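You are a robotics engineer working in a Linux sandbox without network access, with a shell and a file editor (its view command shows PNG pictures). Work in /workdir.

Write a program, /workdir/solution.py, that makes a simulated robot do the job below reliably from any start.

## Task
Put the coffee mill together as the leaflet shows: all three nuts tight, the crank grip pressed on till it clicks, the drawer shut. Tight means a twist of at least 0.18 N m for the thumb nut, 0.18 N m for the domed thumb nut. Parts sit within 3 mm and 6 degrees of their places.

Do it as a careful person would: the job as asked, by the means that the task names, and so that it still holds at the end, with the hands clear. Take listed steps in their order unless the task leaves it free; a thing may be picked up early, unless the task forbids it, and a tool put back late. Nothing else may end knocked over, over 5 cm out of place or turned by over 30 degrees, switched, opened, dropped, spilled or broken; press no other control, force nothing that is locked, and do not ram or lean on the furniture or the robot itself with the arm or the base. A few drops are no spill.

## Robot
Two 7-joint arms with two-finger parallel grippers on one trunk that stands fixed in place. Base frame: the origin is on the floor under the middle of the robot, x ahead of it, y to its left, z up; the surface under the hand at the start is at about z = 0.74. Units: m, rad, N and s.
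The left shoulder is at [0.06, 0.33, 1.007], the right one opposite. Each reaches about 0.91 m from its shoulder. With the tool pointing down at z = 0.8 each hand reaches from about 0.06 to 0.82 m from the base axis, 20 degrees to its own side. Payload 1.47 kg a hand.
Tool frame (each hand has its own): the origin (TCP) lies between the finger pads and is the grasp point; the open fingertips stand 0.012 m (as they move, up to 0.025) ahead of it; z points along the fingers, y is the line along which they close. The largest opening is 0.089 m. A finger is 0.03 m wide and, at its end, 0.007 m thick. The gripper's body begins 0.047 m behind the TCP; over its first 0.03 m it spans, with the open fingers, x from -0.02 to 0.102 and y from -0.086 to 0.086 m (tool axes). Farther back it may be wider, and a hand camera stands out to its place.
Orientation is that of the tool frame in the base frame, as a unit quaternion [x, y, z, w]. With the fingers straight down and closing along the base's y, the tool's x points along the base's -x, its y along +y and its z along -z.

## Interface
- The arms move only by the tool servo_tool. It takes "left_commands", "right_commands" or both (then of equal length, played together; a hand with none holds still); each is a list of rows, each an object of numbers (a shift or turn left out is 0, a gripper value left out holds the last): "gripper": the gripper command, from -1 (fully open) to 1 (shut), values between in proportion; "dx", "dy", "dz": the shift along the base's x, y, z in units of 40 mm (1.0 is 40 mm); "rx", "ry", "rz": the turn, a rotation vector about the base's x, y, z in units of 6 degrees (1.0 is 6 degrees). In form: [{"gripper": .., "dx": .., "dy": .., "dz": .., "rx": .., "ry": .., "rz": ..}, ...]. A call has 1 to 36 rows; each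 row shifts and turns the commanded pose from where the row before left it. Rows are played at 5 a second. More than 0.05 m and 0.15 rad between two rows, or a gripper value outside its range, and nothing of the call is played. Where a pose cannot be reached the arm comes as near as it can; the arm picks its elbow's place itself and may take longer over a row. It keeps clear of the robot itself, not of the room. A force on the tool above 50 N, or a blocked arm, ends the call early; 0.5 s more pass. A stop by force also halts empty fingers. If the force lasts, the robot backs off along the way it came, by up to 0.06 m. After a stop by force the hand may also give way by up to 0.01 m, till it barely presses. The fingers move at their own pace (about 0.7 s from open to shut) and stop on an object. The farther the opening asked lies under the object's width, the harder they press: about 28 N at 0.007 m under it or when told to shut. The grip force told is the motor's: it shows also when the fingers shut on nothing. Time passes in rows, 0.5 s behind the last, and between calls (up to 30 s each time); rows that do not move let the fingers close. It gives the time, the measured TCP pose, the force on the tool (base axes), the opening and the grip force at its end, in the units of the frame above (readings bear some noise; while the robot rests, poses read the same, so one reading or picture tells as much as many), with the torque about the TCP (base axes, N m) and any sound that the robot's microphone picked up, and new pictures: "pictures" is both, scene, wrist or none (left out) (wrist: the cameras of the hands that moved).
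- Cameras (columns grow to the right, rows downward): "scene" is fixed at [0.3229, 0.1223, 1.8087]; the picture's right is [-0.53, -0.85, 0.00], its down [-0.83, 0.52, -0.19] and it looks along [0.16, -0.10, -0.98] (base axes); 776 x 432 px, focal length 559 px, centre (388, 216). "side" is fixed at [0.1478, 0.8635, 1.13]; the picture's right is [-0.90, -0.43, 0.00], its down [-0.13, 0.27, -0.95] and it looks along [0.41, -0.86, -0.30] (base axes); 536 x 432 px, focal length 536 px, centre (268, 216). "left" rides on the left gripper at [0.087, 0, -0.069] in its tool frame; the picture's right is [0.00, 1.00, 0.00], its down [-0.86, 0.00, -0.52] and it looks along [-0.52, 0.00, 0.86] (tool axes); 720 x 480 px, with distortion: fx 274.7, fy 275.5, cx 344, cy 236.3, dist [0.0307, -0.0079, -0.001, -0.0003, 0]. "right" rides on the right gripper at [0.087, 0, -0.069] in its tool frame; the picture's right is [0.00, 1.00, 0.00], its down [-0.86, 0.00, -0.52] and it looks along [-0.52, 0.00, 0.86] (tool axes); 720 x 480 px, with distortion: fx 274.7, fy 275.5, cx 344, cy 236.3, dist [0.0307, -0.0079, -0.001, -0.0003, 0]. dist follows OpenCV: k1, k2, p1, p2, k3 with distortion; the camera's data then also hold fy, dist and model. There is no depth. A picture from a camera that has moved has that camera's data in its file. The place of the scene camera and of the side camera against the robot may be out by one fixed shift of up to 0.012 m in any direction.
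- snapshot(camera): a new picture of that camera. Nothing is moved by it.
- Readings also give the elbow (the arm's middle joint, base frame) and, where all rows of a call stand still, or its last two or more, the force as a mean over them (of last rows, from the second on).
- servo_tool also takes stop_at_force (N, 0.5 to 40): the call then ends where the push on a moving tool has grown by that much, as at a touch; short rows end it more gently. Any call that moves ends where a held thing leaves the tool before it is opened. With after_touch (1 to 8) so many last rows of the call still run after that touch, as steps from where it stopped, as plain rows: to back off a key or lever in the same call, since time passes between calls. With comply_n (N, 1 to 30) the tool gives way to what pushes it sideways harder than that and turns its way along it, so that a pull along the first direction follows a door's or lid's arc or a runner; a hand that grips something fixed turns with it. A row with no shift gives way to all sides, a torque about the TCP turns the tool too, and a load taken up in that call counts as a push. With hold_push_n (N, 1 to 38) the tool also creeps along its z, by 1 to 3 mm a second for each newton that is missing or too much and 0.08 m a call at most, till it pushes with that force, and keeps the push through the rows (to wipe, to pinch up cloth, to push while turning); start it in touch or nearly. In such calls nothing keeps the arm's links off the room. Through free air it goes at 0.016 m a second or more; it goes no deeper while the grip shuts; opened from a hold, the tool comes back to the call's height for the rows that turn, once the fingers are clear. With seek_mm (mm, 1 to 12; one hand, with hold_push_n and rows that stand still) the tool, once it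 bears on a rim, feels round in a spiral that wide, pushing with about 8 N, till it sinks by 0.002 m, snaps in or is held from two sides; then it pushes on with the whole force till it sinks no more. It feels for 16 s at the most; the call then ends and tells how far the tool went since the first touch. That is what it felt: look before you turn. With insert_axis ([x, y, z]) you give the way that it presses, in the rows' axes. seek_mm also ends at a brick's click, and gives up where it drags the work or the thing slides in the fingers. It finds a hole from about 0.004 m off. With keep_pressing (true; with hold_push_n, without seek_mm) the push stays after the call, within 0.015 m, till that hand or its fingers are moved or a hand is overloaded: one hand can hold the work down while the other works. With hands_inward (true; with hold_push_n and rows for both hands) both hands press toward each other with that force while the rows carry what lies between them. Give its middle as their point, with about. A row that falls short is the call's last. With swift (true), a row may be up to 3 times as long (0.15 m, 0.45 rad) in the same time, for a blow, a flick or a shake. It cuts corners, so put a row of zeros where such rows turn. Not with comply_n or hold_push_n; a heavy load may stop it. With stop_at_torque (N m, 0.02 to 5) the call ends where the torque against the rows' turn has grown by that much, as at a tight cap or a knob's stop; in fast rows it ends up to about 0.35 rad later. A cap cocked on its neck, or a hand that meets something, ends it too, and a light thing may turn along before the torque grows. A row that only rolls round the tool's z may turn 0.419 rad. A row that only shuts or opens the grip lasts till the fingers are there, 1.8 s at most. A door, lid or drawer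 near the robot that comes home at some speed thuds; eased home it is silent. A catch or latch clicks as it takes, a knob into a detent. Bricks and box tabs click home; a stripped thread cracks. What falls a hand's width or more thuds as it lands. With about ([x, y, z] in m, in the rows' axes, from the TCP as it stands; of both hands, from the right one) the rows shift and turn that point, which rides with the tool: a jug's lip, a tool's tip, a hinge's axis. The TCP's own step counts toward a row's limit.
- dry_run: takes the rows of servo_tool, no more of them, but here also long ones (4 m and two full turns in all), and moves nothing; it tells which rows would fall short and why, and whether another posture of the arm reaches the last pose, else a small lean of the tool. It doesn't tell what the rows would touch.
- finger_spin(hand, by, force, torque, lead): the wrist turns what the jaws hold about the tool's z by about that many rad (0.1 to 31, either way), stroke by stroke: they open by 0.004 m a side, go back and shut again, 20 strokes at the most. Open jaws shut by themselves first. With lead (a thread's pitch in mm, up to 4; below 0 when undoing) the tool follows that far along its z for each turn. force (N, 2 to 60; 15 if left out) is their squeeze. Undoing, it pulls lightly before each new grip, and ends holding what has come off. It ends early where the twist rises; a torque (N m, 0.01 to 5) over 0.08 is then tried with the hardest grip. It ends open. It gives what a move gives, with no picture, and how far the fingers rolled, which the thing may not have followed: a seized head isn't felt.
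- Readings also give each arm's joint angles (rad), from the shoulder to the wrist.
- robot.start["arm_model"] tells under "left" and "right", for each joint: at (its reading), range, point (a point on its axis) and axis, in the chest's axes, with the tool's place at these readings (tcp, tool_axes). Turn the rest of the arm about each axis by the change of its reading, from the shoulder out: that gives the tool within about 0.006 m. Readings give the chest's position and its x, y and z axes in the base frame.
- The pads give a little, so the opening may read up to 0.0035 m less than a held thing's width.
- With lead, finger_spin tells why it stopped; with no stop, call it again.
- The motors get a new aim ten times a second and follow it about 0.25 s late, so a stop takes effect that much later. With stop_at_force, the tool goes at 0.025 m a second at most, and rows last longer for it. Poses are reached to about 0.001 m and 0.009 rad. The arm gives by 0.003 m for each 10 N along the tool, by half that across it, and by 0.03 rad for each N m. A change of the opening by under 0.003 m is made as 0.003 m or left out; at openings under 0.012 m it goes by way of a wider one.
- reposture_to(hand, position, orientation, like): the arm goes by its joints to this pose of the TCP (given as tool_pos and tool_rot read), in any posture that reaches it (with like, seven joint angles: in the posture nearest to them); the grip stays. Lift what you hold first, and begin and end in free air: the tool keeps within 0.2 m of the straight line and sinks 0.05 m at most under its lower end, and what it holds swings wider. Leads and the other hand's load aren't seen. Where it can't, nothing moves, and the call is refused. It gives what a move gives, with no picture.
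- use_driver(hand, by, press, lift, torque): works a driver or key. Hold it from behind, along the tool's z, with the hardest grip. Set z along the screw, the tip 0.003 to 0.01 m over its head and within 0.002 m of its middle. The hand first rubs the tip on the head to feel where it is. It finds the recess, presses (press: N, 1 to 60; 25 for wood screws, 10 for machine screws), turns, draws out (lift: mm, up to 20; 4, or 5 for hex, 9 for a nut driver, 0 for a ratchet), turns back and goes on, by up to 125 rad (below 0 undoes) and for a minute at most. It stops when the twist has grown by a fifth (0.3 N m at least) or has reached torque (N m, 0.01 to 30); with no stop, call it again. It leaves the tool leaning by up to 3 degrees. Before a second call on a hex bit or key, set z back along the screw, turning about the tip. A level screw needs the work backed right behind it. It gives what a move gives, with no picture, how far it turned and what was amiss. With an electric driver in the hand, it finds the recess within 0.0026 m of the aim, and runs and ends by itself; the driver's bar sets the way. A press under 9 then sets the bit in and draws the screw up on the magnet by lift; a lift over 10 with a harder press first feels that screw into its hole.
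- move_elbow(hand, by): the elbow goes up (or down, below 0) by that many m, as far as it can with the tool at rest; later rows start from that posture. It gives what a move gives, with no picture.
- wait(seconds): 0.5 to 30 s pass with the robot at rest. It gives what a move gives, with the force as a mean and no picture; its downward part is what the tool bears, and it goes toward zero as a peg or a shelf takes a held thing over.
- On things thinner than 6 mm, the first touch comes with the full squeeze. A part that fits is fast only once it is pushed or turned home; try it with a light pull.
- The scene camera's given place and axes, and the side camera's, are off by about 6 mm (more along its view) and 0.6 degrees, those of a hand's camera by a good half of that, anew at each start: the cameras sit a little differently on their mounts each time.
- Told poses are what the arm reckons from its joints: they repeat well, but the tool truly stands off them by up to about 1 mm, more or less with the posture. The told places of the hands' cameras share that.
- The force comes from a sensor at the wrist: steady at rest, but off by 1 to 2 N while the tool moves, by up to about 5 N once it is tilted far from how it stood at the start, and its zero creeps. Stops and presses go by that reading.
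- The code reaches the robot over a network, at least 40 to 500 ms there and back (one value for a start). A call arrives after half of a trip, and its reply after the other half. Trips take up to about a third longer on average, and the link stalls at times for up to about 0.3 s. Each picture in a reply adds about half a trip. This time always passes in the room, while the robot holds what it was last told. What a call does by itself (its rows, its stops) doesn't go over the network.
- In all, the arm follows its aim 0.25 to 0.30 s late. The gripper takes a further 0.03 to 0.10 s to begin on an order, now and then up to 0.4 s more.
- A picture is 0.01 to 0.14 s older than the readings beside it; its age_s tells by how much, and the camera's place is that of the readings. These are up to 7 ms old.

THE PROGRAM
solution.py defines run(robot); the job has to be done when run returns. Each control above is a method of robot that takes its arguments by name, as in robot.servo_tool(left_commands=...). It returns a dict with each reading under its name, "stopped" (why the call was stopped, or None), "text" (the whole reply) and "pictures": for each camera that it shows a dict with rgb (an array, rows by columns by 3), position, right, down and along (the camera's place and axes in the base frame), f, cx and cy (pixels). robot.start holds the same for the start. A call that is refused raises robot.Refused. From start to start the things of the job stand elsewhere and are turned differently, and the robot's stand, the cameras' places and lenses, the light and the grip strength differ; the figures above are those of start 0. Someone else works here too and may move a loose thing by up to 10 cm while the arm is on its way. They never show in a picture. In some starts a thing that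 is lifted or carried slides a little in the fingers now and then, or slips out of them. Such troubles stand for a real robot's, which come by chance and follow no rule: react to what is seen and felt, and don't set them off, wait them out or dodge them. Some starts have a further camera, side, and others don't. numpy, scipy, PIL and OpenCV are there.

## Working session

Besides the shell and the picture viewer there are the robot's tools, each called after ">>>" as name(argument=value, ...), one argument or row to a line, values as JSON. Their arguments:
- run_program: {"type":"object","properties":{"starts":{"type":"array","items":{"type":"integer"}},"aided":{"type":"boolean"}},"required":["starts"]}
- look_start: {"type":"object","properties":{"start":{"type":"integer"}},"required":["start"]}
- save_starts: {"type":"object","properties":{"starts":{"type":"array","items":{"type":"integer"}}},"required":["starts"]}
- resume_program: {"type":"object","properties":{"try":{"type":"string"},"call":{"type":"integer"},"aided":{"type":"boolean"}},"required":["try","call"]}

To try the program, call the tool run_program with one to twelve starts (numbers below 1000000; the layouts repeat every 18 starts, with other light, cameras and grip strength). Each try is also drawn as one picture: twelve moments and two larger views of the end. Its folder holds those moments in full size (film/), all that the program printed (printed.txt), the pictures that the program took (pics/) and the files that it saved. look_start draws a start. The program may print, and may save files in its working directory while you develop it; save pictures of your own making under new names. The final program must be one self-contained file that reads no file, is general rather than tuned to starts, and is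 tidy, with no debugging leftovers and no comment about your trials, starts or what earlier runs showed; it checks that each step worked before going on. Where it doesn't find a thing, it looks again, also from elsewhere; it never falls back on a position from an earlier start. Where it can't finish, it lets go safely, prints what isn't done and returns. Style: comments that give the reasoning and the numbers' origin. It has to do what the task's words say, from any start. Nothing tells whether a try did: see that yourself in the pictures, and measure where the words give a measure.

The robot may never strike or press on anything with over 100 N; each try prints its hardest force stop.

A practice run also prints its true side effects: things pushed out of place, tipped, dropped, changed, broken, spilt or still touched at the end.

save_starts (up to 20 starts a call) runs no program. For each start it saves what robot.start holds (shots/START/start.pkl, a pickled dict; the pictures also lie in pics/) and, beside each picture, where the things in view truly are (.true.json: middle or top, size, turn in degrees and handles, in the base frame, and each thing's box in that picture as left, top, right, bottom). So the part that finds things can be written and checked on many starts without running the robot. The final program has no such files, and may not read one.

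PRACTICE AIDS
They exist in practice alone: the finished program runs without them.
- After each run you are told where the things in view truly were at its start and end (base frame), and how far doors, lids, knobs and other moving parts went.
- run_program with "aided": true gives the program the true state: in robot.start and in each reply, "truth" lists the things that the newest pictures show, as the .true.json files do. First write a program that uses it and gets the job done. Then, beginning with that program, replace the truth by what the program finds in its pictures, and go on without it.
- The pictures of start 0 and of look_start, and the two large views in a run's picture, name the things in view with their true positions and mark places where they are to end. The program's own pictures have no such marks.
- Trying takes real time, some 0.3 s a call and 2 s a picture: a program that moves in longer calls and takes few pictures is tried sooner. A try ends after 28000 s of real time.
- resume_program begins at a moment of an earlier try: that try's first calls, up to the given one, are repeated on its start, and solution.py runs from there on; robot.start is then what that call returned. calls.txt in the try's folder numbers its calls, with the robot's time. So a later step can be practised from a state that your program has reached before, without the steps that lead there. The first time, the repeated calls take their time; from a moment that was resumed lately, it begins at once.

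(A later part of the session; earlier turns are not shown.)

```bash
    """The tool pose that shows the target 6 degrees above the picture's middle, clear of the fingers."""
    tool = pointing(around, tilt)
    return shift(target) @ tool @ shift(-carry(CAMERA @ turn(X, 6 * DEG), distance * Z))


def within(place, radius):
    return norm(MAP[..., :2] - place[:2]) < radius


class Bench:
    """The robot at the table: what it knows of the things there, and how it gets about among them."""

    def __init__(self, robot):
        self.left, self.right = self.arms = [Arm(robot, name) for name in HANDS]
        self.shapes = make_shapes()
        self.mill, self.things, self.views = None, [], []
        self.bare = self.top = None
        self.setbacks, self.chance = 0, np.random.default_rng(0)

    def whim(self, shape):
        """Noise for costs, so that what has gone wrong is not done again in just the same way."""
        return self.chance.uniform(0, 2 * self.setbacks, shape)

    def others(self, *these):
        return [part for thing in self.things if thing not in these for part in thing.parts if part not in these]

    def relief(self, *without):
        return Relief(carry(part.pose, part.shape.surface) + part.shape.cell / 2 * Z
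                      for part in self.others(*without, self.left.part, self.right.part))

    def route(self, arm, start, goal, relief, load=None):
        """Up, across and down to above the goal, as low as keeps 20 mm from all that is known.

        The load is a held part's surface in the tool frame. An empty hand crosses 70 mm above the
        table at least, which clears any part that has been moved into its way.
        """
        across = np.array([start, *arm.path(start, goal, 40 * MM if load is None else 25 * MM, unwind=True)])
        points = hand_points(OPEN, 0) if load is None else np.vstack([hand_points(0.05, 0), load])
        gaps = np.minimum(relief.gap(placed(across, points), relief.WIDE), forearm_gap(arm, across, relief) + 15 * MM)
        lowest = across[:, 2, 3] + 20 * MM - gaps
        end = raised(goal, max(lowest[-1] - goal[2, 3], 0))
        height = max(lowest.max(), TABLE + 0.095 if load is None else 0)
        across[:, 2, 3] = np.linspace(max(start[2, 3], height), max(goal[2, 3], height), len(across))
        return arm.path(start, across[0], 25 * MM), list(across[1:]), arm.path(across[-1], end, 25 * MM)

    def travel(self, arm, goal, width=None, alone=True):
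        """Takes the tool to the goal, or as near above it as is safe without feeling the way."""
        if alone:
            self.park(self.right if arm is self.left else self.left)
        load = arm.part and carry(inverse(arm.grasp), arm.part.shape.skin)
        rise, across, sink = self.route(arm, arm.tool, goal, self.relief(), load)
        # The arm cuts corners, so it comes to rest after the rise.
        if rise[-1][2, 3] > arm.tool[2, 3] + MM:
            arm.play(rise)
        arm.play(across + [across[-1]] + sink, width)

    def park(self, arm):
        if norm(arm.tool[:3, 3] - arm.home[:3, 3]) > 0.02:
            self.travel(arm, arm.home, None if arm.part else OPEN, alone=False)
            if not arm.part:
                arm.unwind()

    def overview(self):
        """Takes pictures of the whole work from all round; a later round aims at slightly other places."""
        scatter, self.views = 0.04 if self.views else 0, []
        for arm, (x, y, around, tilt) in itertools.product(self.arms, SURVEY):
            if not arm.part:
                target = np.array([x, 0.12 + arm.side * (y - 0.12) + self.chance.uniform(-scatter, scatter), TABLE])
                around = math.atan2(*(target - arm.shoulder)[1::-1]) + arm.side * around * DEG
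                # From 0.33 m up the hand passes over all but the leaflet, which is further back.
                self.travel(arm, aimed(target, around, tilt * DEG, 0.33 / math.cos((25 - tilt) * DEG)), OPEN)
                self.views.append(arm.look())

    def look_round(self, thing, count=3, sides=()):
        """Close pictures of a thing from different sides, or from the given ones, by the hand that does it best."""
        target, relief = thing.middle, self.relief()
        ways = grid(np.arange(0, 360, 15), (-28, -14, 0, 14), (1, 1.2, 1.45, 1.8)).reshape(-1, 3)
        tools = np.array([aimed(target, around * DEG, tilt * DEG, far * (0.15 + thing.shape.radius))
                          for around, tilt, far in ways])
        rays = target + ((tools @ CAMERA)[:, None, :3, 3] - target) * np.linspace(0.08, 0.8, 30)[:, None]
        hidden = self.relief(thing).gap(rays, 1) < 0
        blocked = relief.gap(placed(tools, hand_points(OPEN, 0)[::3]), relief.WIDE) < 20 * MM
        offers = []
        for arm in self.arms:
            # A slanting view tells more of how a thing lies.
            costs = strain(arm, tools) + 4 * ways[:, 2] + ways[:, 1] / 20 + 8 * hidden + self.whim(len(ways))
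            costs[blocked | (forearm_gap(arm, tools, relief) < 10 * MM) | bool(arm.part)] = np.inf
            chosen, total = [], 0 if norm(arm.tool[:3, 3] - arm.home[:3, 3]) > 0.02 else 1
            for side in sides or [None] * count:
                # The camera stands opposite the tool's heading.
                wish = 0 if side is None else (wrap(ways[:, 0] + 180 - side / DEG, 360) / 15) ** 2 + ways[:, 1] / 4
                chosen.append((costs + wish).argmin())
                total += (costs + wish).min()
                costs = costs + 8 * np.exp(-(wrap(ways[:, 0] - ways[chosen[-1], 0], 360) / 60) ** 2)
            offers.append((total, arm, tools[chosen]))
        total, arm, tools = min(offers, key=lambda offer: offer[0])
        if total == np.inf:
            raise Trouble(f"no hand can get a look at the {thing.kind}")
        views, spin = [], Posture(arm.shoulder, arm.tool).spin
        for tool in tools[np.argsort(Posture(arm.shoulder, tools).spin * -np.sign(spin))]:
            self.travel(arm, tool, OPEN)
            views.append(arm.look())
        return views

    def survey(self):
        """Finds everything on the table. The mill's body also shows how each camera sits on its hand."""
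        eyes = [arm.eye for arm in self.arms]
        self.overview()
        for eye in eyes:
            eye.wood = wood_colour([view for view in self.views if view.eye is eye])
        self.bare, self.top = table_maps(self.views)
        _, body = seek(Thing("body", self.shapes["body"], np.eye(4)), self.views, [], self.top)[0]
        body.move(shift(body.pose[:2, 3], TABLE) @ turn(Z, heading(body.pose)))
        fit([body], self.views, (), (6, 3, 1.5, 1), LEVEL, eyes)
        if match(body, self.views, ()) < LIKELY:
            raise Trouble("the mill's body doesn't show")
        self.mill, self.things, doubtful = body, [body], []
        for kind in PARTS[:1] + FIXTURES + PARTS[1:]:
            score, thing = seek(Thing(kind, self.shapes[kind], body.pose), self.views, self.others(), self.top)[0]
            if kind in PARTS or score > FAINT:
                self.things.append(thing)
            if kind in PARTS and score < 0.35:
                doubtful.append(thing)
        for thing in doubtful:
            self.locate(thing)

    def locate(self, thing):
        """Makes sure from close by how a loose part lies.

        If it isn't there, the search goes on round that place, then in the pictures of the whole
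        table, then in new ones.
        """
        leads, tried, wide_searches = [(1, thing.at(thing.pose))], [], 0
        while len(tried) < 12 and (leads or wide_searches < 3):
            if leads:
                thing.move(leads.pop(0)[1].pose)
                tried.append(thing.middle)
                try:
                    views = self.look_round(thing)
                except Trouble:     # a place that no hand can look at is of no use
                    continue
                score, found = search(thing, footing(thing), views, self.others(thing), 24, twins(thing))
                if score > LIKELY:
                    return thing.move(found.pose)
                leads += seek(thing, views, self.others(thing), self.top & within(thing.middle, 0.15))
            else:
                if wide_searches:
                    self.overview()
                wide_searches += 1
                leads = seek(thing, self.views, self.others(thing), self.top)
            # A place gets a second look only if the match there is good.
            leads = best_first((score, lead) for score, lead in leads if score > FAINT and sum(
                norm(lead.middle - place) < 15 * MM for place in tried) < 1 + (score > LIKELY))[:3]
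        raise Trouble(f"the {thing.kind} can't be found")

    def locate_mill(self, views):
        """Fits the mill to the views; if it has been pushed away, finds it again."""
        mill = self.mill
        for attempt in range(3):
            guess, others = mill.at(mill.pose), self.others(mill)
            fit([guess], views, others, (3, 1.5, 0.8), LEVEL)
            score = match(guess, views, others)
            if score < LIKELY:
                score, guess = trace(mill, views, others)
            if score > FAINT:
                mill.move(guess.pose)
            if score > LIKELY:
                return views
            if attempt:
                self.overview()
            views = self.views if attempt else self.look_round(mill)
        raise Trouble("the mill can't be found")

    def orient_mill(self):
        """Finds on which of two sides the body has its slot; from above it looks the same both ways round."""
        body = self.mill
        views = self.locate_mill(self.look_round(body, sides=[heading(body.pose) + side * DEG for side in (90, -90)]))
        body.move(max((body.pose, body.pose @ turn(Z, 180 * DEG)),
                      key=lambda pose: openness(body.at(pose), views, self.others(body))))
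E
cat > src/h_handle.py <<'E'


# ---------------------------------------------------------------- taking parts up and setting them down

EASY, HARD = 14, 25     # costs of a way to move a part: not worth a detour, and worth clearing a neighbour for


def resting_poses(part, spot):
    """How a part may be set down on a level spot: standing, or on its side to be taken anew."""
    lying = [around @ turn(Y, (101 if part.kind == "spindle" else 90) * DEG) for around in headings(45)]
    standing = [] if part.kind == "spindle" else [np.eye(4)] if part.shape.turned else headings(45)
    for posture in standing + (lying if part.kind in ("spindle", "nut", "dome", "grip", "bush") else []):
        middle, lowest = carry(posture, part.shape.middle), carry(posture, part.shape.skin)[:, 2].min()
        yield shift(spot - (middle[0], middle[1], lowest)) @ posture


class Handler(Bench):
    """Moves parts about. It takes whichever hand and grasp suit both ends of the way."""

    def loose(self, kind=None):
        return [thing for thing in self.things if thing.kind in PARTS and kind in (None, thing.kind)]

    def spots(self, part):
        """A few level places with room round them, on the table or a board, handy for both arms."""
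        heights, radius = self.relief(part).heights(MAP), part.shape.radius
        size = 2 * int((radius + 6 * MM) / MAP_CELL) + 1
        highest = ndimage.maximum_filter(np.where(self.bare | (heights > TABLE + MM), heights, np.inf), size)
        room, rim = (ndimage.distance_transform_edt(mask) * MAP_CELL - radius
                     for mask in (heights < TABLE + 11 * MM, self.top))
        costs = (0.05 / room.clip(MM)) ** 2 + (0.05 / rim.clip(MM)) ** 4 \
            + (0.15 / norm(MAP - self.mill.middle)) ** 4 + ((MAP[..., 0] - 0.5) / 0.15) ** 4 \
            + sum((norm(MAP[..., :2] - arm.shoulder[:2]) / 0.63) ** 8 for arm in self.arms)
        costs[(highest - ndimage.minimum_filter(heights, size) > 1.5 * MM) | (highest > TABLE + 11 * MM)] = np.inf
        for _ in range(3):
            if costs.min() < np.inf:
                spot = np.r_[MAP[cheapest(costs)][:2], highest[cheapest(costs)]]
                yield costs.min(), spot
                costs[within(spot, 0.08)] = np.inf

    def choose(self, part, grasps, here, there):
        """The cheapest arm and grasp for taking the part from here to there that the robot can really follow."""
        costs = here.costs + there.costs + grasps.costs + self.whim(here.costs.shape)
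        relief = self.relief(part)
        for _ in range(12):
            choice = cheapest(costs)
            if costs[choice] == np.inf:
                break
            arm, frame = self.arms[choice[0]], grasps.frames[choice[1]]
            first, second = here.way(choice)[0] @ frame, there.way(choice)[0] @ frame
            self.park(self.arms[1 - choice[0]])
            poses = sum(self.route(arm, arm.tool, first, relief), []) + [first] * 3 \
                + sum(self.route(arm, first, second, relief, carry(inverse(frame), part.shape.skin)), []) + [second]
            if arm.reaches(poses):
                return choice
            costs[choice[0], norm(grasps.frames[:, :3, 2] - frame[:3, 2]) < 0.01] += 5
            costs[choice] = np.inf
        raise Trouble(f"no hand can move the {part.kind}")

    def pick(self, part, grasps, here, choice):
        """Takes the part up, after a last look that it is still there. Gives the arm that holds it."""
        arm, frame = self.arms[choice[0]], grasps.frames[choice[1]]
        pose, opening = here.way(choice)
        part.move(pose)
        self.travel(arm, pose @ frame, opening)
        view, guess = arm.look(), part.at(pose)
        fit([guess], [view], self.others(part), (2.5, 1.2), doubt((1.5, 1.5, 0.5), (0.3, 0.3, 1)))
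        if match(guess, [view], self.others(part)) < FAINT:
            raise Trouble(f"the {part.kind} is no longer where it was")
        goal = guess.pose @ frame
        arm.settle(raised(goal, arm.tool[2, 3] - goal[2, 3]))
        if arm.feel(goal, step=5 * MM) and arm.tool[2, 3] > goal[2, 3] + 4 * MM:
            raise Trouble(f"something is in the way of the fingers at the {part.kind}")
        arm.settle(raised(goal, max(arm.tool[2, 3] - goal[2, 3], 0)))
        arm.grip(0)
        if not arm.holds(part.kind):
            raise Trouble(f"the fingers missed the {part.kind}")
        # Across the pads the part is now centred; along them it stays where it was.
        arm.hold(part, frame @ shift(carry(inverse(goal), arm.tool[:3, 3]) * (1, 0, 1)))
        arm.rise(16 * MM)
        if not arm.holds(part.kind):
            raise Trouble(f"the {part.kind} has slipped out")
        return arm

    def put(self, arm, pose, opening):
        """Sets the held part down, by touch."""
        part = arm.part
        self.travel(arm, pose @ arm.grasp)
        arm.hold(part, fit_held(part, arm.grasp, [arm.look()])[1])
        goal = pose @ arm.grasp
        arm.settle(raised(goal, arm.tool[2, 3] - goal[2, 3]))
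        arm.feel(raised(goal, -8 * MM), step=3 * MM)
        if arm.tool[2, 3] > goal[2, 3] + 8 * MM:
            raise Trouble(f"something is in the way of the {part.kind}")
        arm.let_go(opening)
        part.move(pose)
        arm.rise(30 * MM)

    def stopover(self, part, grasps, here, there=None):
        """The best place to set the part down on its way from here to there: the cost, and the holds for it."""
        offers, relief = [(np.inf, None)], self.relief(part)
        for cost, spot in self.spots(part):
            for pose in resting_poses(part, spot):
                stop = Holds(self.arms, grasps, alike(part, pose), relief)
                onward = (stop.costs + there.costs + grasps.costs).min() if there else 0
                # A part that is upside down takes two stops, the first on its side.
                if lean(pose) < lean(part.pose) - 45 * DEG:
                    onward = min(onward, 3 * HARD)
                offers.append((cost + (here.costs + stop.costs + grasps.costs).min() + onward + 3 * lean(pose), stop))
        return min(offers, key=lambda offer: offer[0])

    def carry_over(self, part, grasps, here, there):
        if there is None:
            raise Trouble(f"there is no place to set the {part.kind} down")
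        choice = self.choose(part, grasps, here, there)
        self.put(self.pick(part, grasps, here, choice), *there.way(choice))

    def obstacle(self, part, grasps, here):
        """A neighbour that lies on the part or leaves the fingers no room, if there is one."""
        near = [other for other in self.loose() if other is not part
                and norm(other.middle - part.middle) < part.shape.radius + other.shape.radius + 0.05]
        lifted = part.skin + np.array([4, 8, 16, 30])[:, None, None] * MM * Z
        for other in near:
            if other.middle[2] > part.skin[:, 2].min() + 5 * MM and (other.distance(lifted) < -1.5 * MM).sum() > 20:
                return other
        if here.costs.min() > HARD:
            for other in sorted(near, key=lambda other: norm(other.middle - part.middle)):
                if Holds(self.arms, grasps, here.poses, self.relief(part, other)).costs.min() < HARD / 2:
                    return other
        return None

    def free(self, part):
        """Finds the part and moves aside what hinders it. Gives its grasps and the holds where it lies."""
        grasps = Grasps(part)
        for _ in range(4):
            self.locate(part)
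            here = Holds(self.arms, grasps, alike(part, part.pose), self.relief(part))
            other = self.obstacle(part, grasps, here)
            if not other:
                return grasps, here
            self.locate(other)
            ways = Grasps(other)
            start = Holds(self.arms, ways, alike(other, other.pose), self.relief(other))
            self.carry_over(other, ways, start, self.stopover(other, ways, start)[1])
        raise Trouble(f"the {part.kind} can't be got at")

    def fetch(self, part, goal, spare=0.0):
        """Gets the part into a hand that can have it at the goal, by way of the table if need be.

        Gives that arm, the one of the goal's like poses that it is to go to, and the opening for letting go.
        """
        for _ in range(5):
            grasps, here = self.free(part)
            there = Holds(self.arms, grasps, alike(part, goal), self.relief(part), spare)
            direct = (here.costs + there.costs + grasps.costs).min()
            detour, stop = self.stopover(part, grasps, here, there) if direct > EASY else (np.inf, None)
            if direct < detour:
                choice = self.choose(part, grasps, here, there)
                return self.pick(part, grasps, here, choice), *there.way(choice)
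            self.carry_over(part, grasps, here, stop)
        raise Trouble(f"no hand can bring the {part.kind} to its place")

    def put_aside(self, arm):
        """Sets down what the arm holds, wherever that goes best with the grasp that it has."""
        part, grasps = arm.part, Grasps(arm.part, arm.grasp)
        relief, offers = self.relief(), []
        for cost, spot in self.spots(part):
            for pose in resting_poses(part, spot):
                stop = Holds([arm], grasps, alike(part, pose), relief)
                offers.append((cost + stop.costs.min() + 3 * lean(pose), stop))
        cost, stop = min(offers, key=lambda offer: offer[0], default=(np.inf, None))
        if cost == np.inf:
            raise Trouble(f"there is no place to set the {part.kind} down")
        self.put(arm, *stop.way((0, 0)))

    def back_off(self):
        """Gets both hands clear after a trouble. A part that is still held stays in its hand."""
        for arm in self.arms:
            if arm.part and not arm.holds(arm.part.kind):
                part, arm.part = arm.part, None
                part.move(raised(part.pose, TABLE - part.skin[:, 2].min()))     # it has fallen
            if not arm.part:
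                arm.grip(min(arm.width + 10 * MM, OPEN))
            self.park(arm)

    def persist(self, step, *arguments):
        """Does a step. After a trouble it clears the hands, finds the mill again and starts the step anew."""
        for self.setbacks in range(6):
            try:
                if self.setbacks:
                    self.back_off()
                if self.setbacks and self.mill:
                    self.locate_mill(self.look_round(self.mill))
                for arm in self.arms:
                    if arm.part:
                        self.put_aside(arm)
                return step(*arguments)
            except Trouble as trouble:
                print(f"Trouble: {trouble}")
        raise Trouble("it went wrong six times")
E
cat > src/i_job.py <<'E'


# ---------------------------------------------------------------- putting the mill together

# For each part, in mm: the height of its seat in the mill, how far above that it first meets the mill, and
# how far above it the part is let go. Nuts rest on their threads, and the grip on its catch; ring, bush and
# washer are guided by then and drop the last bit, which keeps the fingers off the mill.
SEATS = {"spindle": (64, 8, 0), "ring": (72, 14, 7), "hopper": (86, 59.5, 0), "nut": (91, 11, 6),
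         "bush": (134, 49.5, 4), "washer": (146, 37.5, 2), "crank": (154, 29.5, 0), "dome": (172, 11.5, 6),
         "grip": (157.2, 15.8, 2)}
TIGHT = 0.27        # N m: half as much again as the task asks, and under the 0.3 at which the pads slip
GIVE = 0.15 * MM    # the arm gives so far for each newton across the tool


def sideways(spin=0.0, *offset):
    """A step of the tool: a turn about the vertical, and a shift."""
    return np.r_[np.hstack(offset) if offset else np.zeros(3), 0, 0, spin]


class Job(Handler):
    """The leaflet's steps."""

    def part(self, kind):
        return next(part for part in self.mill.riders if part.kind == kind)

    def site_costs(self, poses):
        """How well each pose of the body suits the work.

        The left hand turns all three nuts. With the body turned 141 degrees from that arm's bearing,
        each stud leaves it the widest swing, the slot faces it, and the crank points between the arms.
        """
        middles = poses[:, :2, 3]
        bearings = np.arctan2(*(middles - self.left.shoulder[:2]).T[::-1])
        askew = wrap(np.arctan2(poses[:, 1, 0], poses[:, 0, 0]) - bearings + 141 * DEG)
        left, right = (norm(middles - arm.shoulder[:2]) for arm in self.arms)
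        costs = (askew / (20 * DEG)) ** 4 + ((left - 0.53) / 0.08) ** 4 + (right / 0.66) ** 12
        for part in self.loose():
            points = part.skin[:60]
            gaps = norm((np.abs(placed(np.linalg.inv(poses), points)[..., :2]) - 0.0725).clip(0)).min(1)
            costs += (0.035 / gaps.clip(MM)) ** 2
        return costs

    def site(self):
        """The best pose for the body on bare wood."""
        body = self.mill
        free = (self.bare | within(body.middle, 0.115)) & (self.relief(body).heights(MAP, 3) < TABLE + MM) \
            & (ndimage.distance_transform_edt(self.top) * MAP_CELL > 0.02)
        places = MAP[::3, ::3][(free & within(self.left.shoulder, 0.64) & within(self.right.shoulder, 0.75))[::3, ::3]]
        poses = np.array([shift(place) @ turn(Z, math.atan2(*(place - self.left.shoulder)[1::-1]) + angle * DEG)
                          for place in places for angle in range(-161, -120, 10)] + [body.pose])
        sole = placed(poses, grid(*[np.linspace(-0.075, 0.075, 12)] * 2, [0]).reshape(-1, 3))
        cells = ((sole - MAP[0, 0]) / MAP_CELL + 0.5).astype(int)[..., :2].clip(0, np.array(free.shape) - 1)
        poses = poses[np.r_[free[cells[:-1, :, 0], cells[:-1, :, 1]].all(1), True]]
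        return poses[self.site_costs(poses).argmin()]

    def place_body(self):
        body = self.mill
        self.orient_mill()
        for _ in range(3):
            site = self.site()
            now, best = self.site_costs(np.array([body.pose, site]))
            if now < best + 2:
                return
            grasps, relief = Grasps(body), self.relief(body)
            self.bare |= within(body.middle, 0.11)
            self.carry_over(body, grasps, *(Holds(self.arms, grasps, [pose], relief) for pose in (body.pose, site)))
            self.orient_mill()
        raise Trouble("the body doesn't come to stand as it should")

    def sight(self, arm, base):
        """One picture that shows both how the part sits in the hand and where its base stands."""
        view, guess = arm.look(), base.at(base.pose)
        others = self.others(base)
        arm.hold(arm.part, fit_held(arm.part, arm.grasp, [view])[1])
        fit([guess], [view], others, (2.5, 1.2, 0.7), doubt((2, 2, 0.3), (0.1, 0.1, 1 if base is self.mill else 4)))
        if not arm.holds(arm.part.kind) or match(guess, [view], others) < FAINT:
            raise Trouble(f"the {arm.part.kind} or the {base.kind} is no longer where it was")
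        base.move(guess.pose)

    def line_up(self, arm, base, seat, height):
        """Brings the held part to a height above its seat, which is given in the base's frame."""
        self.travel(arm, raised(base.pose @ seat, height) @ arm.grasp)
        self.sight(arm, base)
        goal = raised(base.pose @ seat, height) @ arm.grasp
        arm.settle(raised(goal, max(arm.tool[2, 3] - goal[2, 3], 0)))
        if arm.feel(goal, step=5 * MM):
            raise Trouble(f"something is in the way of the {arm.part.kind}")
        self.sight(arm, base)
        arm.settle(raised(base.pose @ seat, height) @ arm.grasp)

    def work_in(self, arm, pose):
        """Lowers the held part to the pose, feeling for the way where it catches. True if it gets there."""
        part, down = arm.part, {"hold_push_n": 3, "insert_axis": [0, 0, -1]}

        def left():
            return part.pose[2, 3] - pose[2, 3]

        for _ in range(4):
            arm.feel(raised(arm.tool, -left() - (0 if part.kind in ("ring", "bush", "washer") else 3 * MM)), step=2 * MM)
            stuck = left()
            if stuck < 2.5 * MM:
                return True
            # The hopper's holes must find the studs, and the crank the flats of the hexagon, 60 degrees apart.
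            if part.kind in ("hopper", "crank") and stuck < 20 * MM:
                sweep = [-1.2] * 30 + [1.2] * 60 if part.kind == "crank" else [-0.25] * 10 + [0.25] * 20 + [-0.25] * 10
                for first in range(0, len(sweep), 5):
                    hub = (part.pose[:3, 3] - arm.tool[:3, 3]).tolist()
                    arm.send([sideways(angle * DEG) for angle in sweep[first:first + 5]], about=hub, **down)
                    if left() < stuck - 3 * MM:
                        break
            if left() > stuck - 2 * MM:
                arm.send([np.zeros(6)] * 3, seek_mm=4, **down)
            if left() > stuck - 1.5 * MM:
                break
        return False

    def is_seated(self, part, base, seat, slack=0.0):
        """Looks whether the part is at its seat, or up to the slack above it."""
        views = self.locate_mill(self.look_round(part, 2))
        if base is not self.mill:
            fit([base], views, self.others(base), prior=doubt(1, (0.3, 0.3, 4)))
        goal = base.pose @ seat
        guess = part.at(raised(goal, slack))
        fit([guess], views, self.others(part), (2.5, 1.2, 0.7), doubt(3, 4))
        off = difference(guess.pose, goal)
        part.move(guess.pose)
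        return match(guess, views, self.others(part)) > FAINT and norm(off[:2]) < 3 * MM \
            and -3 * MM < off[2] < slack + 3 * MM and norm(off[3:5]) < 6 * DEG

    def mount(self, part, x=0.0, y=0.0):
        """Puts a part on its seat, x and y mm off the axis of the mill or, for the grip, of the crank's hub."""
        base = self.part("crank") if part.kind == "grip" else self.mill
        height, entry, release = np.array(SEATS[part.kind]) * MM
        seat = shift(x * MM, y * MM, height + TABLE - base.pose[2, 3])
        arm, goal, opening = self.fetch(part, raised(base.pose @ seat, release), 38 * DEG * (part.kind == "crank"))
        target = inverse(base.pose) @ goal
        for attempt in range(3):
            self.line_up(arm, base, target, entry - release + 8 * MM)
            if self.work_in(arm, base.pose @ target):
                break
        else:
            raise Trouble(f"the {part.kind} doesn't go on")
        if part.kind == "crank":        # turned back, with the spindle, to point as in the leaflet
            hub = (part.pose[:3, 3] - arm.tool[:3, 3]).tolist()
            arm.send([sideways(wrap(heading(goal) - heading(part.pose)) / 8)] * 8, about=hub)
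        arm.let_go(opening)
        slack = release * (part.kind in ("nut", "dome", "grip"))
        part.move(raised(base.pose @ seat, slack))
        if not self.is_seated(part, base, seat, slack):
            raise Trouble(f"the {part.kind} doesn't sit in its place")
        self.add(part, base.pose @ seat, slack)

    def add(self, part, pose, slack=0.0):
        part.move(raised(pose, slack))
        self.things.remove(part)
        self.mill.riders.append(part)

    def swing_round(self, nut, hindrance=None):
        """The left tool's pose at the start of a stroke on the nut, and the angle that it may turn from there."""
        arm, axis = self.left, np.r_[nut.pose[:2, 3], TABLE + SEATS[nut.kind][0] * MM]
        behind = math.atan2(*(axis - arm.shoulder)[1::-1]) + 180 * DEG
        # The fingertips reach down to 6 mm above the seat: they hold the knurl all along its way.
        tools = np.array([raised(shift(axis), 6 * MM + finger_reach(0.025)) @ pointing(behind + angle * DEG)
                          for angle in range(-160, 161, 5)])
        able = (strain(arm, tools) < np.inf) & (hand_clearance(arm, tools, self.relief(nut), 0.034, 0.025) > 2.5 * MM)
        if hindrance:
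            able &= hindrance.gap(placed(tools, hand_points(0.034, 0.025)), hindrance.WIDE) > 5 * MM
        runs, _ = ndimage.label(able)
        run = np.flatnonzero(runs == np.bincount(runs, able).argmax())
        if not able.any() or len(run) < 8:
            raise Trouble(f"the left hand has no room to turn the {nut.kind}")
        spare = max(len(run) - 25, 0) // 2      # 120 degrees a stroke are enough
        return tools[run[-1 - spare]], (len(run) - 1 - 2 * spare) * 5 * DEG

    def screw(self, nut, hindrance=None):
        """Turns a nut down, stroke by stroke, till the wrist feels it tight."""
        arm = self.left
        start, stroke = self.swing_round(nut, hindrance)
        self.travel(arm, start, 0.034, alone=not hindrance)
        arm.settle(raised(start, arm.tool[2, 3] - start[2, 3]))
        if arm.feel(start):
            raise Trouble(f"something is in the way of the fingers at the {nut.kind}")
        arm.settle(start)
        count, snug, twist = math.ceil(stroke / (22 * DEG)), False, 0
        for _ in range(round(12 * 2 * math.pi / stroke)):       # the threads are six turns long
            rest_force, rest_torque = arm.force, arm.torque
            arm.grip(0 if snug else 0.018)
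            if not arm.holds(nut.kind):
                raise Trouble(f"the fingers missed the {nut.kind}")
            if snug:
                # The twist grows by up to 0.035 N m a degree, too fast for a stop that comes 0.25 s late.
                for _ in range(int(stroke / (2 * DEG))):
                    arm.send([sideways(-2 * DEG)])
                    twist = arm.torque[2] - rest_torque[2]
                    if twist > TIGHT:
                        break
                snug = twist > 0.06
            else:       # the pitch is 1 mm
                snug = arm.send([sideways(-stroke / count, 0, 0, -stroke / count / (2 * math.pi) * MM)] * count,
                                stop_at_torque=0.12)
            # A push from the side shows that the hand isn't on the nut's axis.
            start = shift((arm.force - rest_force) * GIVE * (1, 1, 0)) @ start
            arm.grip(0.034)
            if twist > 0.8 * TIGHT:         # a weak grip slips a little sooner
                break
            arm.send([sideways(wrap(yaw(start) - yaw(arm.tool)) / count)] * count)
            arm.settle(start)
        else:
            raise Trouble(f"the {nut.kind} doesn't get tight")
        nut.move(shift(nut.pose[:2, 3], TABLE + SEATS[nut.kind][0] * MM))
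        self.park(arm)

    def fasten(self, nut):
        """Screws a nut tight and looks that it is down. The spindle would turn with the domed one,
        so the right hand's fingers fork the crank's pin meanwhile, from the side to leave the left hand room."""
        hindrance = None
        if nut.kind == "dome":
            arm, crank = self.right, self.part("crank")
            pin = carry(crank.pose, np.array([THROW, 0, 17]) * MM)
            tools = np.array([shift(pin) @ pointing(heading(crank.pose) + skew * DEG, tilt * DEG) @ shift(0, 0, -0.012)
                              for skew in range(-45, 46, 15) for tilt in (55, 65, 75)])
            costs = strain(arm, tools) + crowding(hand_clearance(arm, tools, self.relief(), 0.03, 0.013)) \
                + 4 * (1 + dot(tools[:, :3, 2], crank.pose[:3, 0])) + self.whim(len(tools))
            self.park(self.left)
            fork = next((tools[k] for k in np.argsort(costs) if costs[k] < np.inf
                         and arm.reaches(sum(self.route(arm, arm.tool, tools[k], self.relief()), []) + [tools[k]])), None)
            if fork is None:
                raise Trouble("the right hand can't hold the crank")
            self.travel(arm, fork, 0.03)
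            if arm.feel(fork):
                raise Trouble("something is in the way of the fingers at the crank")
            arm.settle(fork)
            arm.grip(0.0125)
            hindrance = Relief([carry(arm.tool, hand_points(0.013, 0.013))])
        self.screw(nut, hindrance)
        if hindrance:
            self.right.grip(0.03)
            self.park(self.right)
        seat = inverse(self.mill.pose) @ nut.pose
        down = self.is_seated(nut, self.mill, seat)
        nut.move(self.mill.pose @ seat)
        if not down:
            raise Trouble(f"the {nut.kind} isn't down on its seat")

    def shut_tool(self, tools):
        """The arm and the one of the tool poses that suit shut fingers best."""
        relief = self.relief()
        costs = np.array([strain(arm, tools) + crowding(hand_clearance(arm, raised(tools, 10 * MM), relief, 0, 0))
                          for arm in self.arms]) + self.whim((2, len(tools)))
        if costs.min() == np.inf:
            raise Trouble("no hand can push there")
        return self.arms[cheapest(costs)[0]], tools[cheapest(costs)[1]]

    def press_grip(self):
        """Presses on the grip's top with shut fingers, as it would slide between the pads, till it clicks."""
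        grip = self.part("grip")
        top = carry(grip.pose, grip.shape.high[2] * Z)
        arm, tool = self.shut_tool(np.array([raised(shift(top), finger_reach(0)) @ around @ DOWN
                                             for around in headings(15)]))
        self.travel(arm, tool, 0)
        arm.settle(raised(tool, arm.tool[2, 3] - tool[2, 3]))
        if not arm.feel(raised(tool, -6 * MM), step=2 * MM):
            raise Trouble("the fingers missed the grip")
        for force in (12, 20, 27, 33, 38):
            if not self.clicked():
                arm.send([np.zeros(6)] * 12, hold_push_n=force)
        arm.rise(30 * MM)
        if not self.clicked():
            raise Trouble("the grip doesn't click")
        grip.move(shift(grip.pose[:2, 3], TABLE + SEATS["grip"][0] * MM))

    def clicked(self):
        return any(sound in arm.heard for arm in self.arms for sound in ("snap", "click"))

    def insert_drawer(self, drawer):
        """Slides the drawer half-way in, 3 mm above the slot's floor: as far as the fingers on its wall allow."""
        arm, _, opening = self.fetch(drawer, self.mill.pose @ shift(0, -0.064, 0.016))
        self.line_up(arm, self.mill, shift(0, -0.145, 0.016), 0)
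        if arm.feel(self.mill.pose @ shift(0, -0.064, 0.016) @ arm.grasp, step=3 * MM):
            arm.move(self.mill.pose @ shift(0, -0.145, 0.016) @ arm.grasp, step=10 * MM)
            raise Trouble("the drawer doesn't go into its slot")
        arm.feel(raised(arm.tool, -7 * MM), 2.5, 1.5 * MM)
        arm.let_go(opening)
        self.add(drawer, self.mill.pose @ shift(0, -0.064, 0.013))
        arm.rise(40 * MM)

    def shut_drawer(self):
        """Pushes the knob with shut fingers. There is no catch, and the mill itself slides at about 10 N."""
        drawer, seat = self.part("drawer"), shift(0, -0.0212, 0.013)
        arm, tool = self.shut_tool(np.array([self.mill.pose @ shift(0, -0.17, 0.052) @ pointing(90 * DEG, tilt * DEG)
                                             for tilt in (-20, -25)]))
        inward = self.mill.pose[:3, 1]
        self.travel(arm, tool, 0)
        if arm.feel(tool):
            raise Trouble("something is in the way of the fingers at the drawer")
        arm.feel(shift(0.068 * inward) @ tool, 5, 1.5 * MM)
        arm.move(shift(-0.03 * inward) @ arm.tool, step=10 * MM)
        drawer.move(self.mill.pose @ seat)
        if not self.is_seated(drawer, self.mill, seat):
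            raise Trouble("the drawer isn't shut")

    def steps(self):
        """The leaflet's steps in their order: what each is called, and the calls that do it."""
        yield "find the parts", self.survey
        yield "stand the body ready", self.place_body
        for kind in ("spindle", "ring", "hopper"):
            yield f"fit the {kind}", self.mount, self.loose(kind)[0]
        for nut, side in zip(self.loose("nut"), (1, -1)):
            yield "put a thumb nut on", self.mount, nut, side * STUD, side * STUD
            yield "tighten a thumb nut", self.fasten, nut
        for kind in ("bush", "washer", "crank", "dome"):
            yield f"fit the {kind}", self.mount, self.loose(kind)[0]
        yield "tighten the domed nut", self.fasten, self.part("dome")
        for arm in self.arms:
            arm.heard = ""      # from here on a click is the grip's
        yield "put the grip on", self.mount, self.loose("grip")[0], THROW
        yield "press the grip home", self.press_grip
        yield "put the drawer in", self.insert_drawer, self.loose("drawer")[0]
        yield "shut the drawer", self.shut_drawer


def run(robot):
    job = Job(robot)
    for name, *call in job.steps():
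        try:
            job.persist(*call)
        except Trouble as trouble:
            print(f"Not done: {name} ({trouble}), and the leaflet's steps after that.")
            break
    else:
        print("The mill is put together.")
    try:
        job.persist(job.back_off)
    except Trouble:
        print("The hands couldn't be brought clear.")
E
sh dev/mk.sh final
```

```text
1853 solution.py
```

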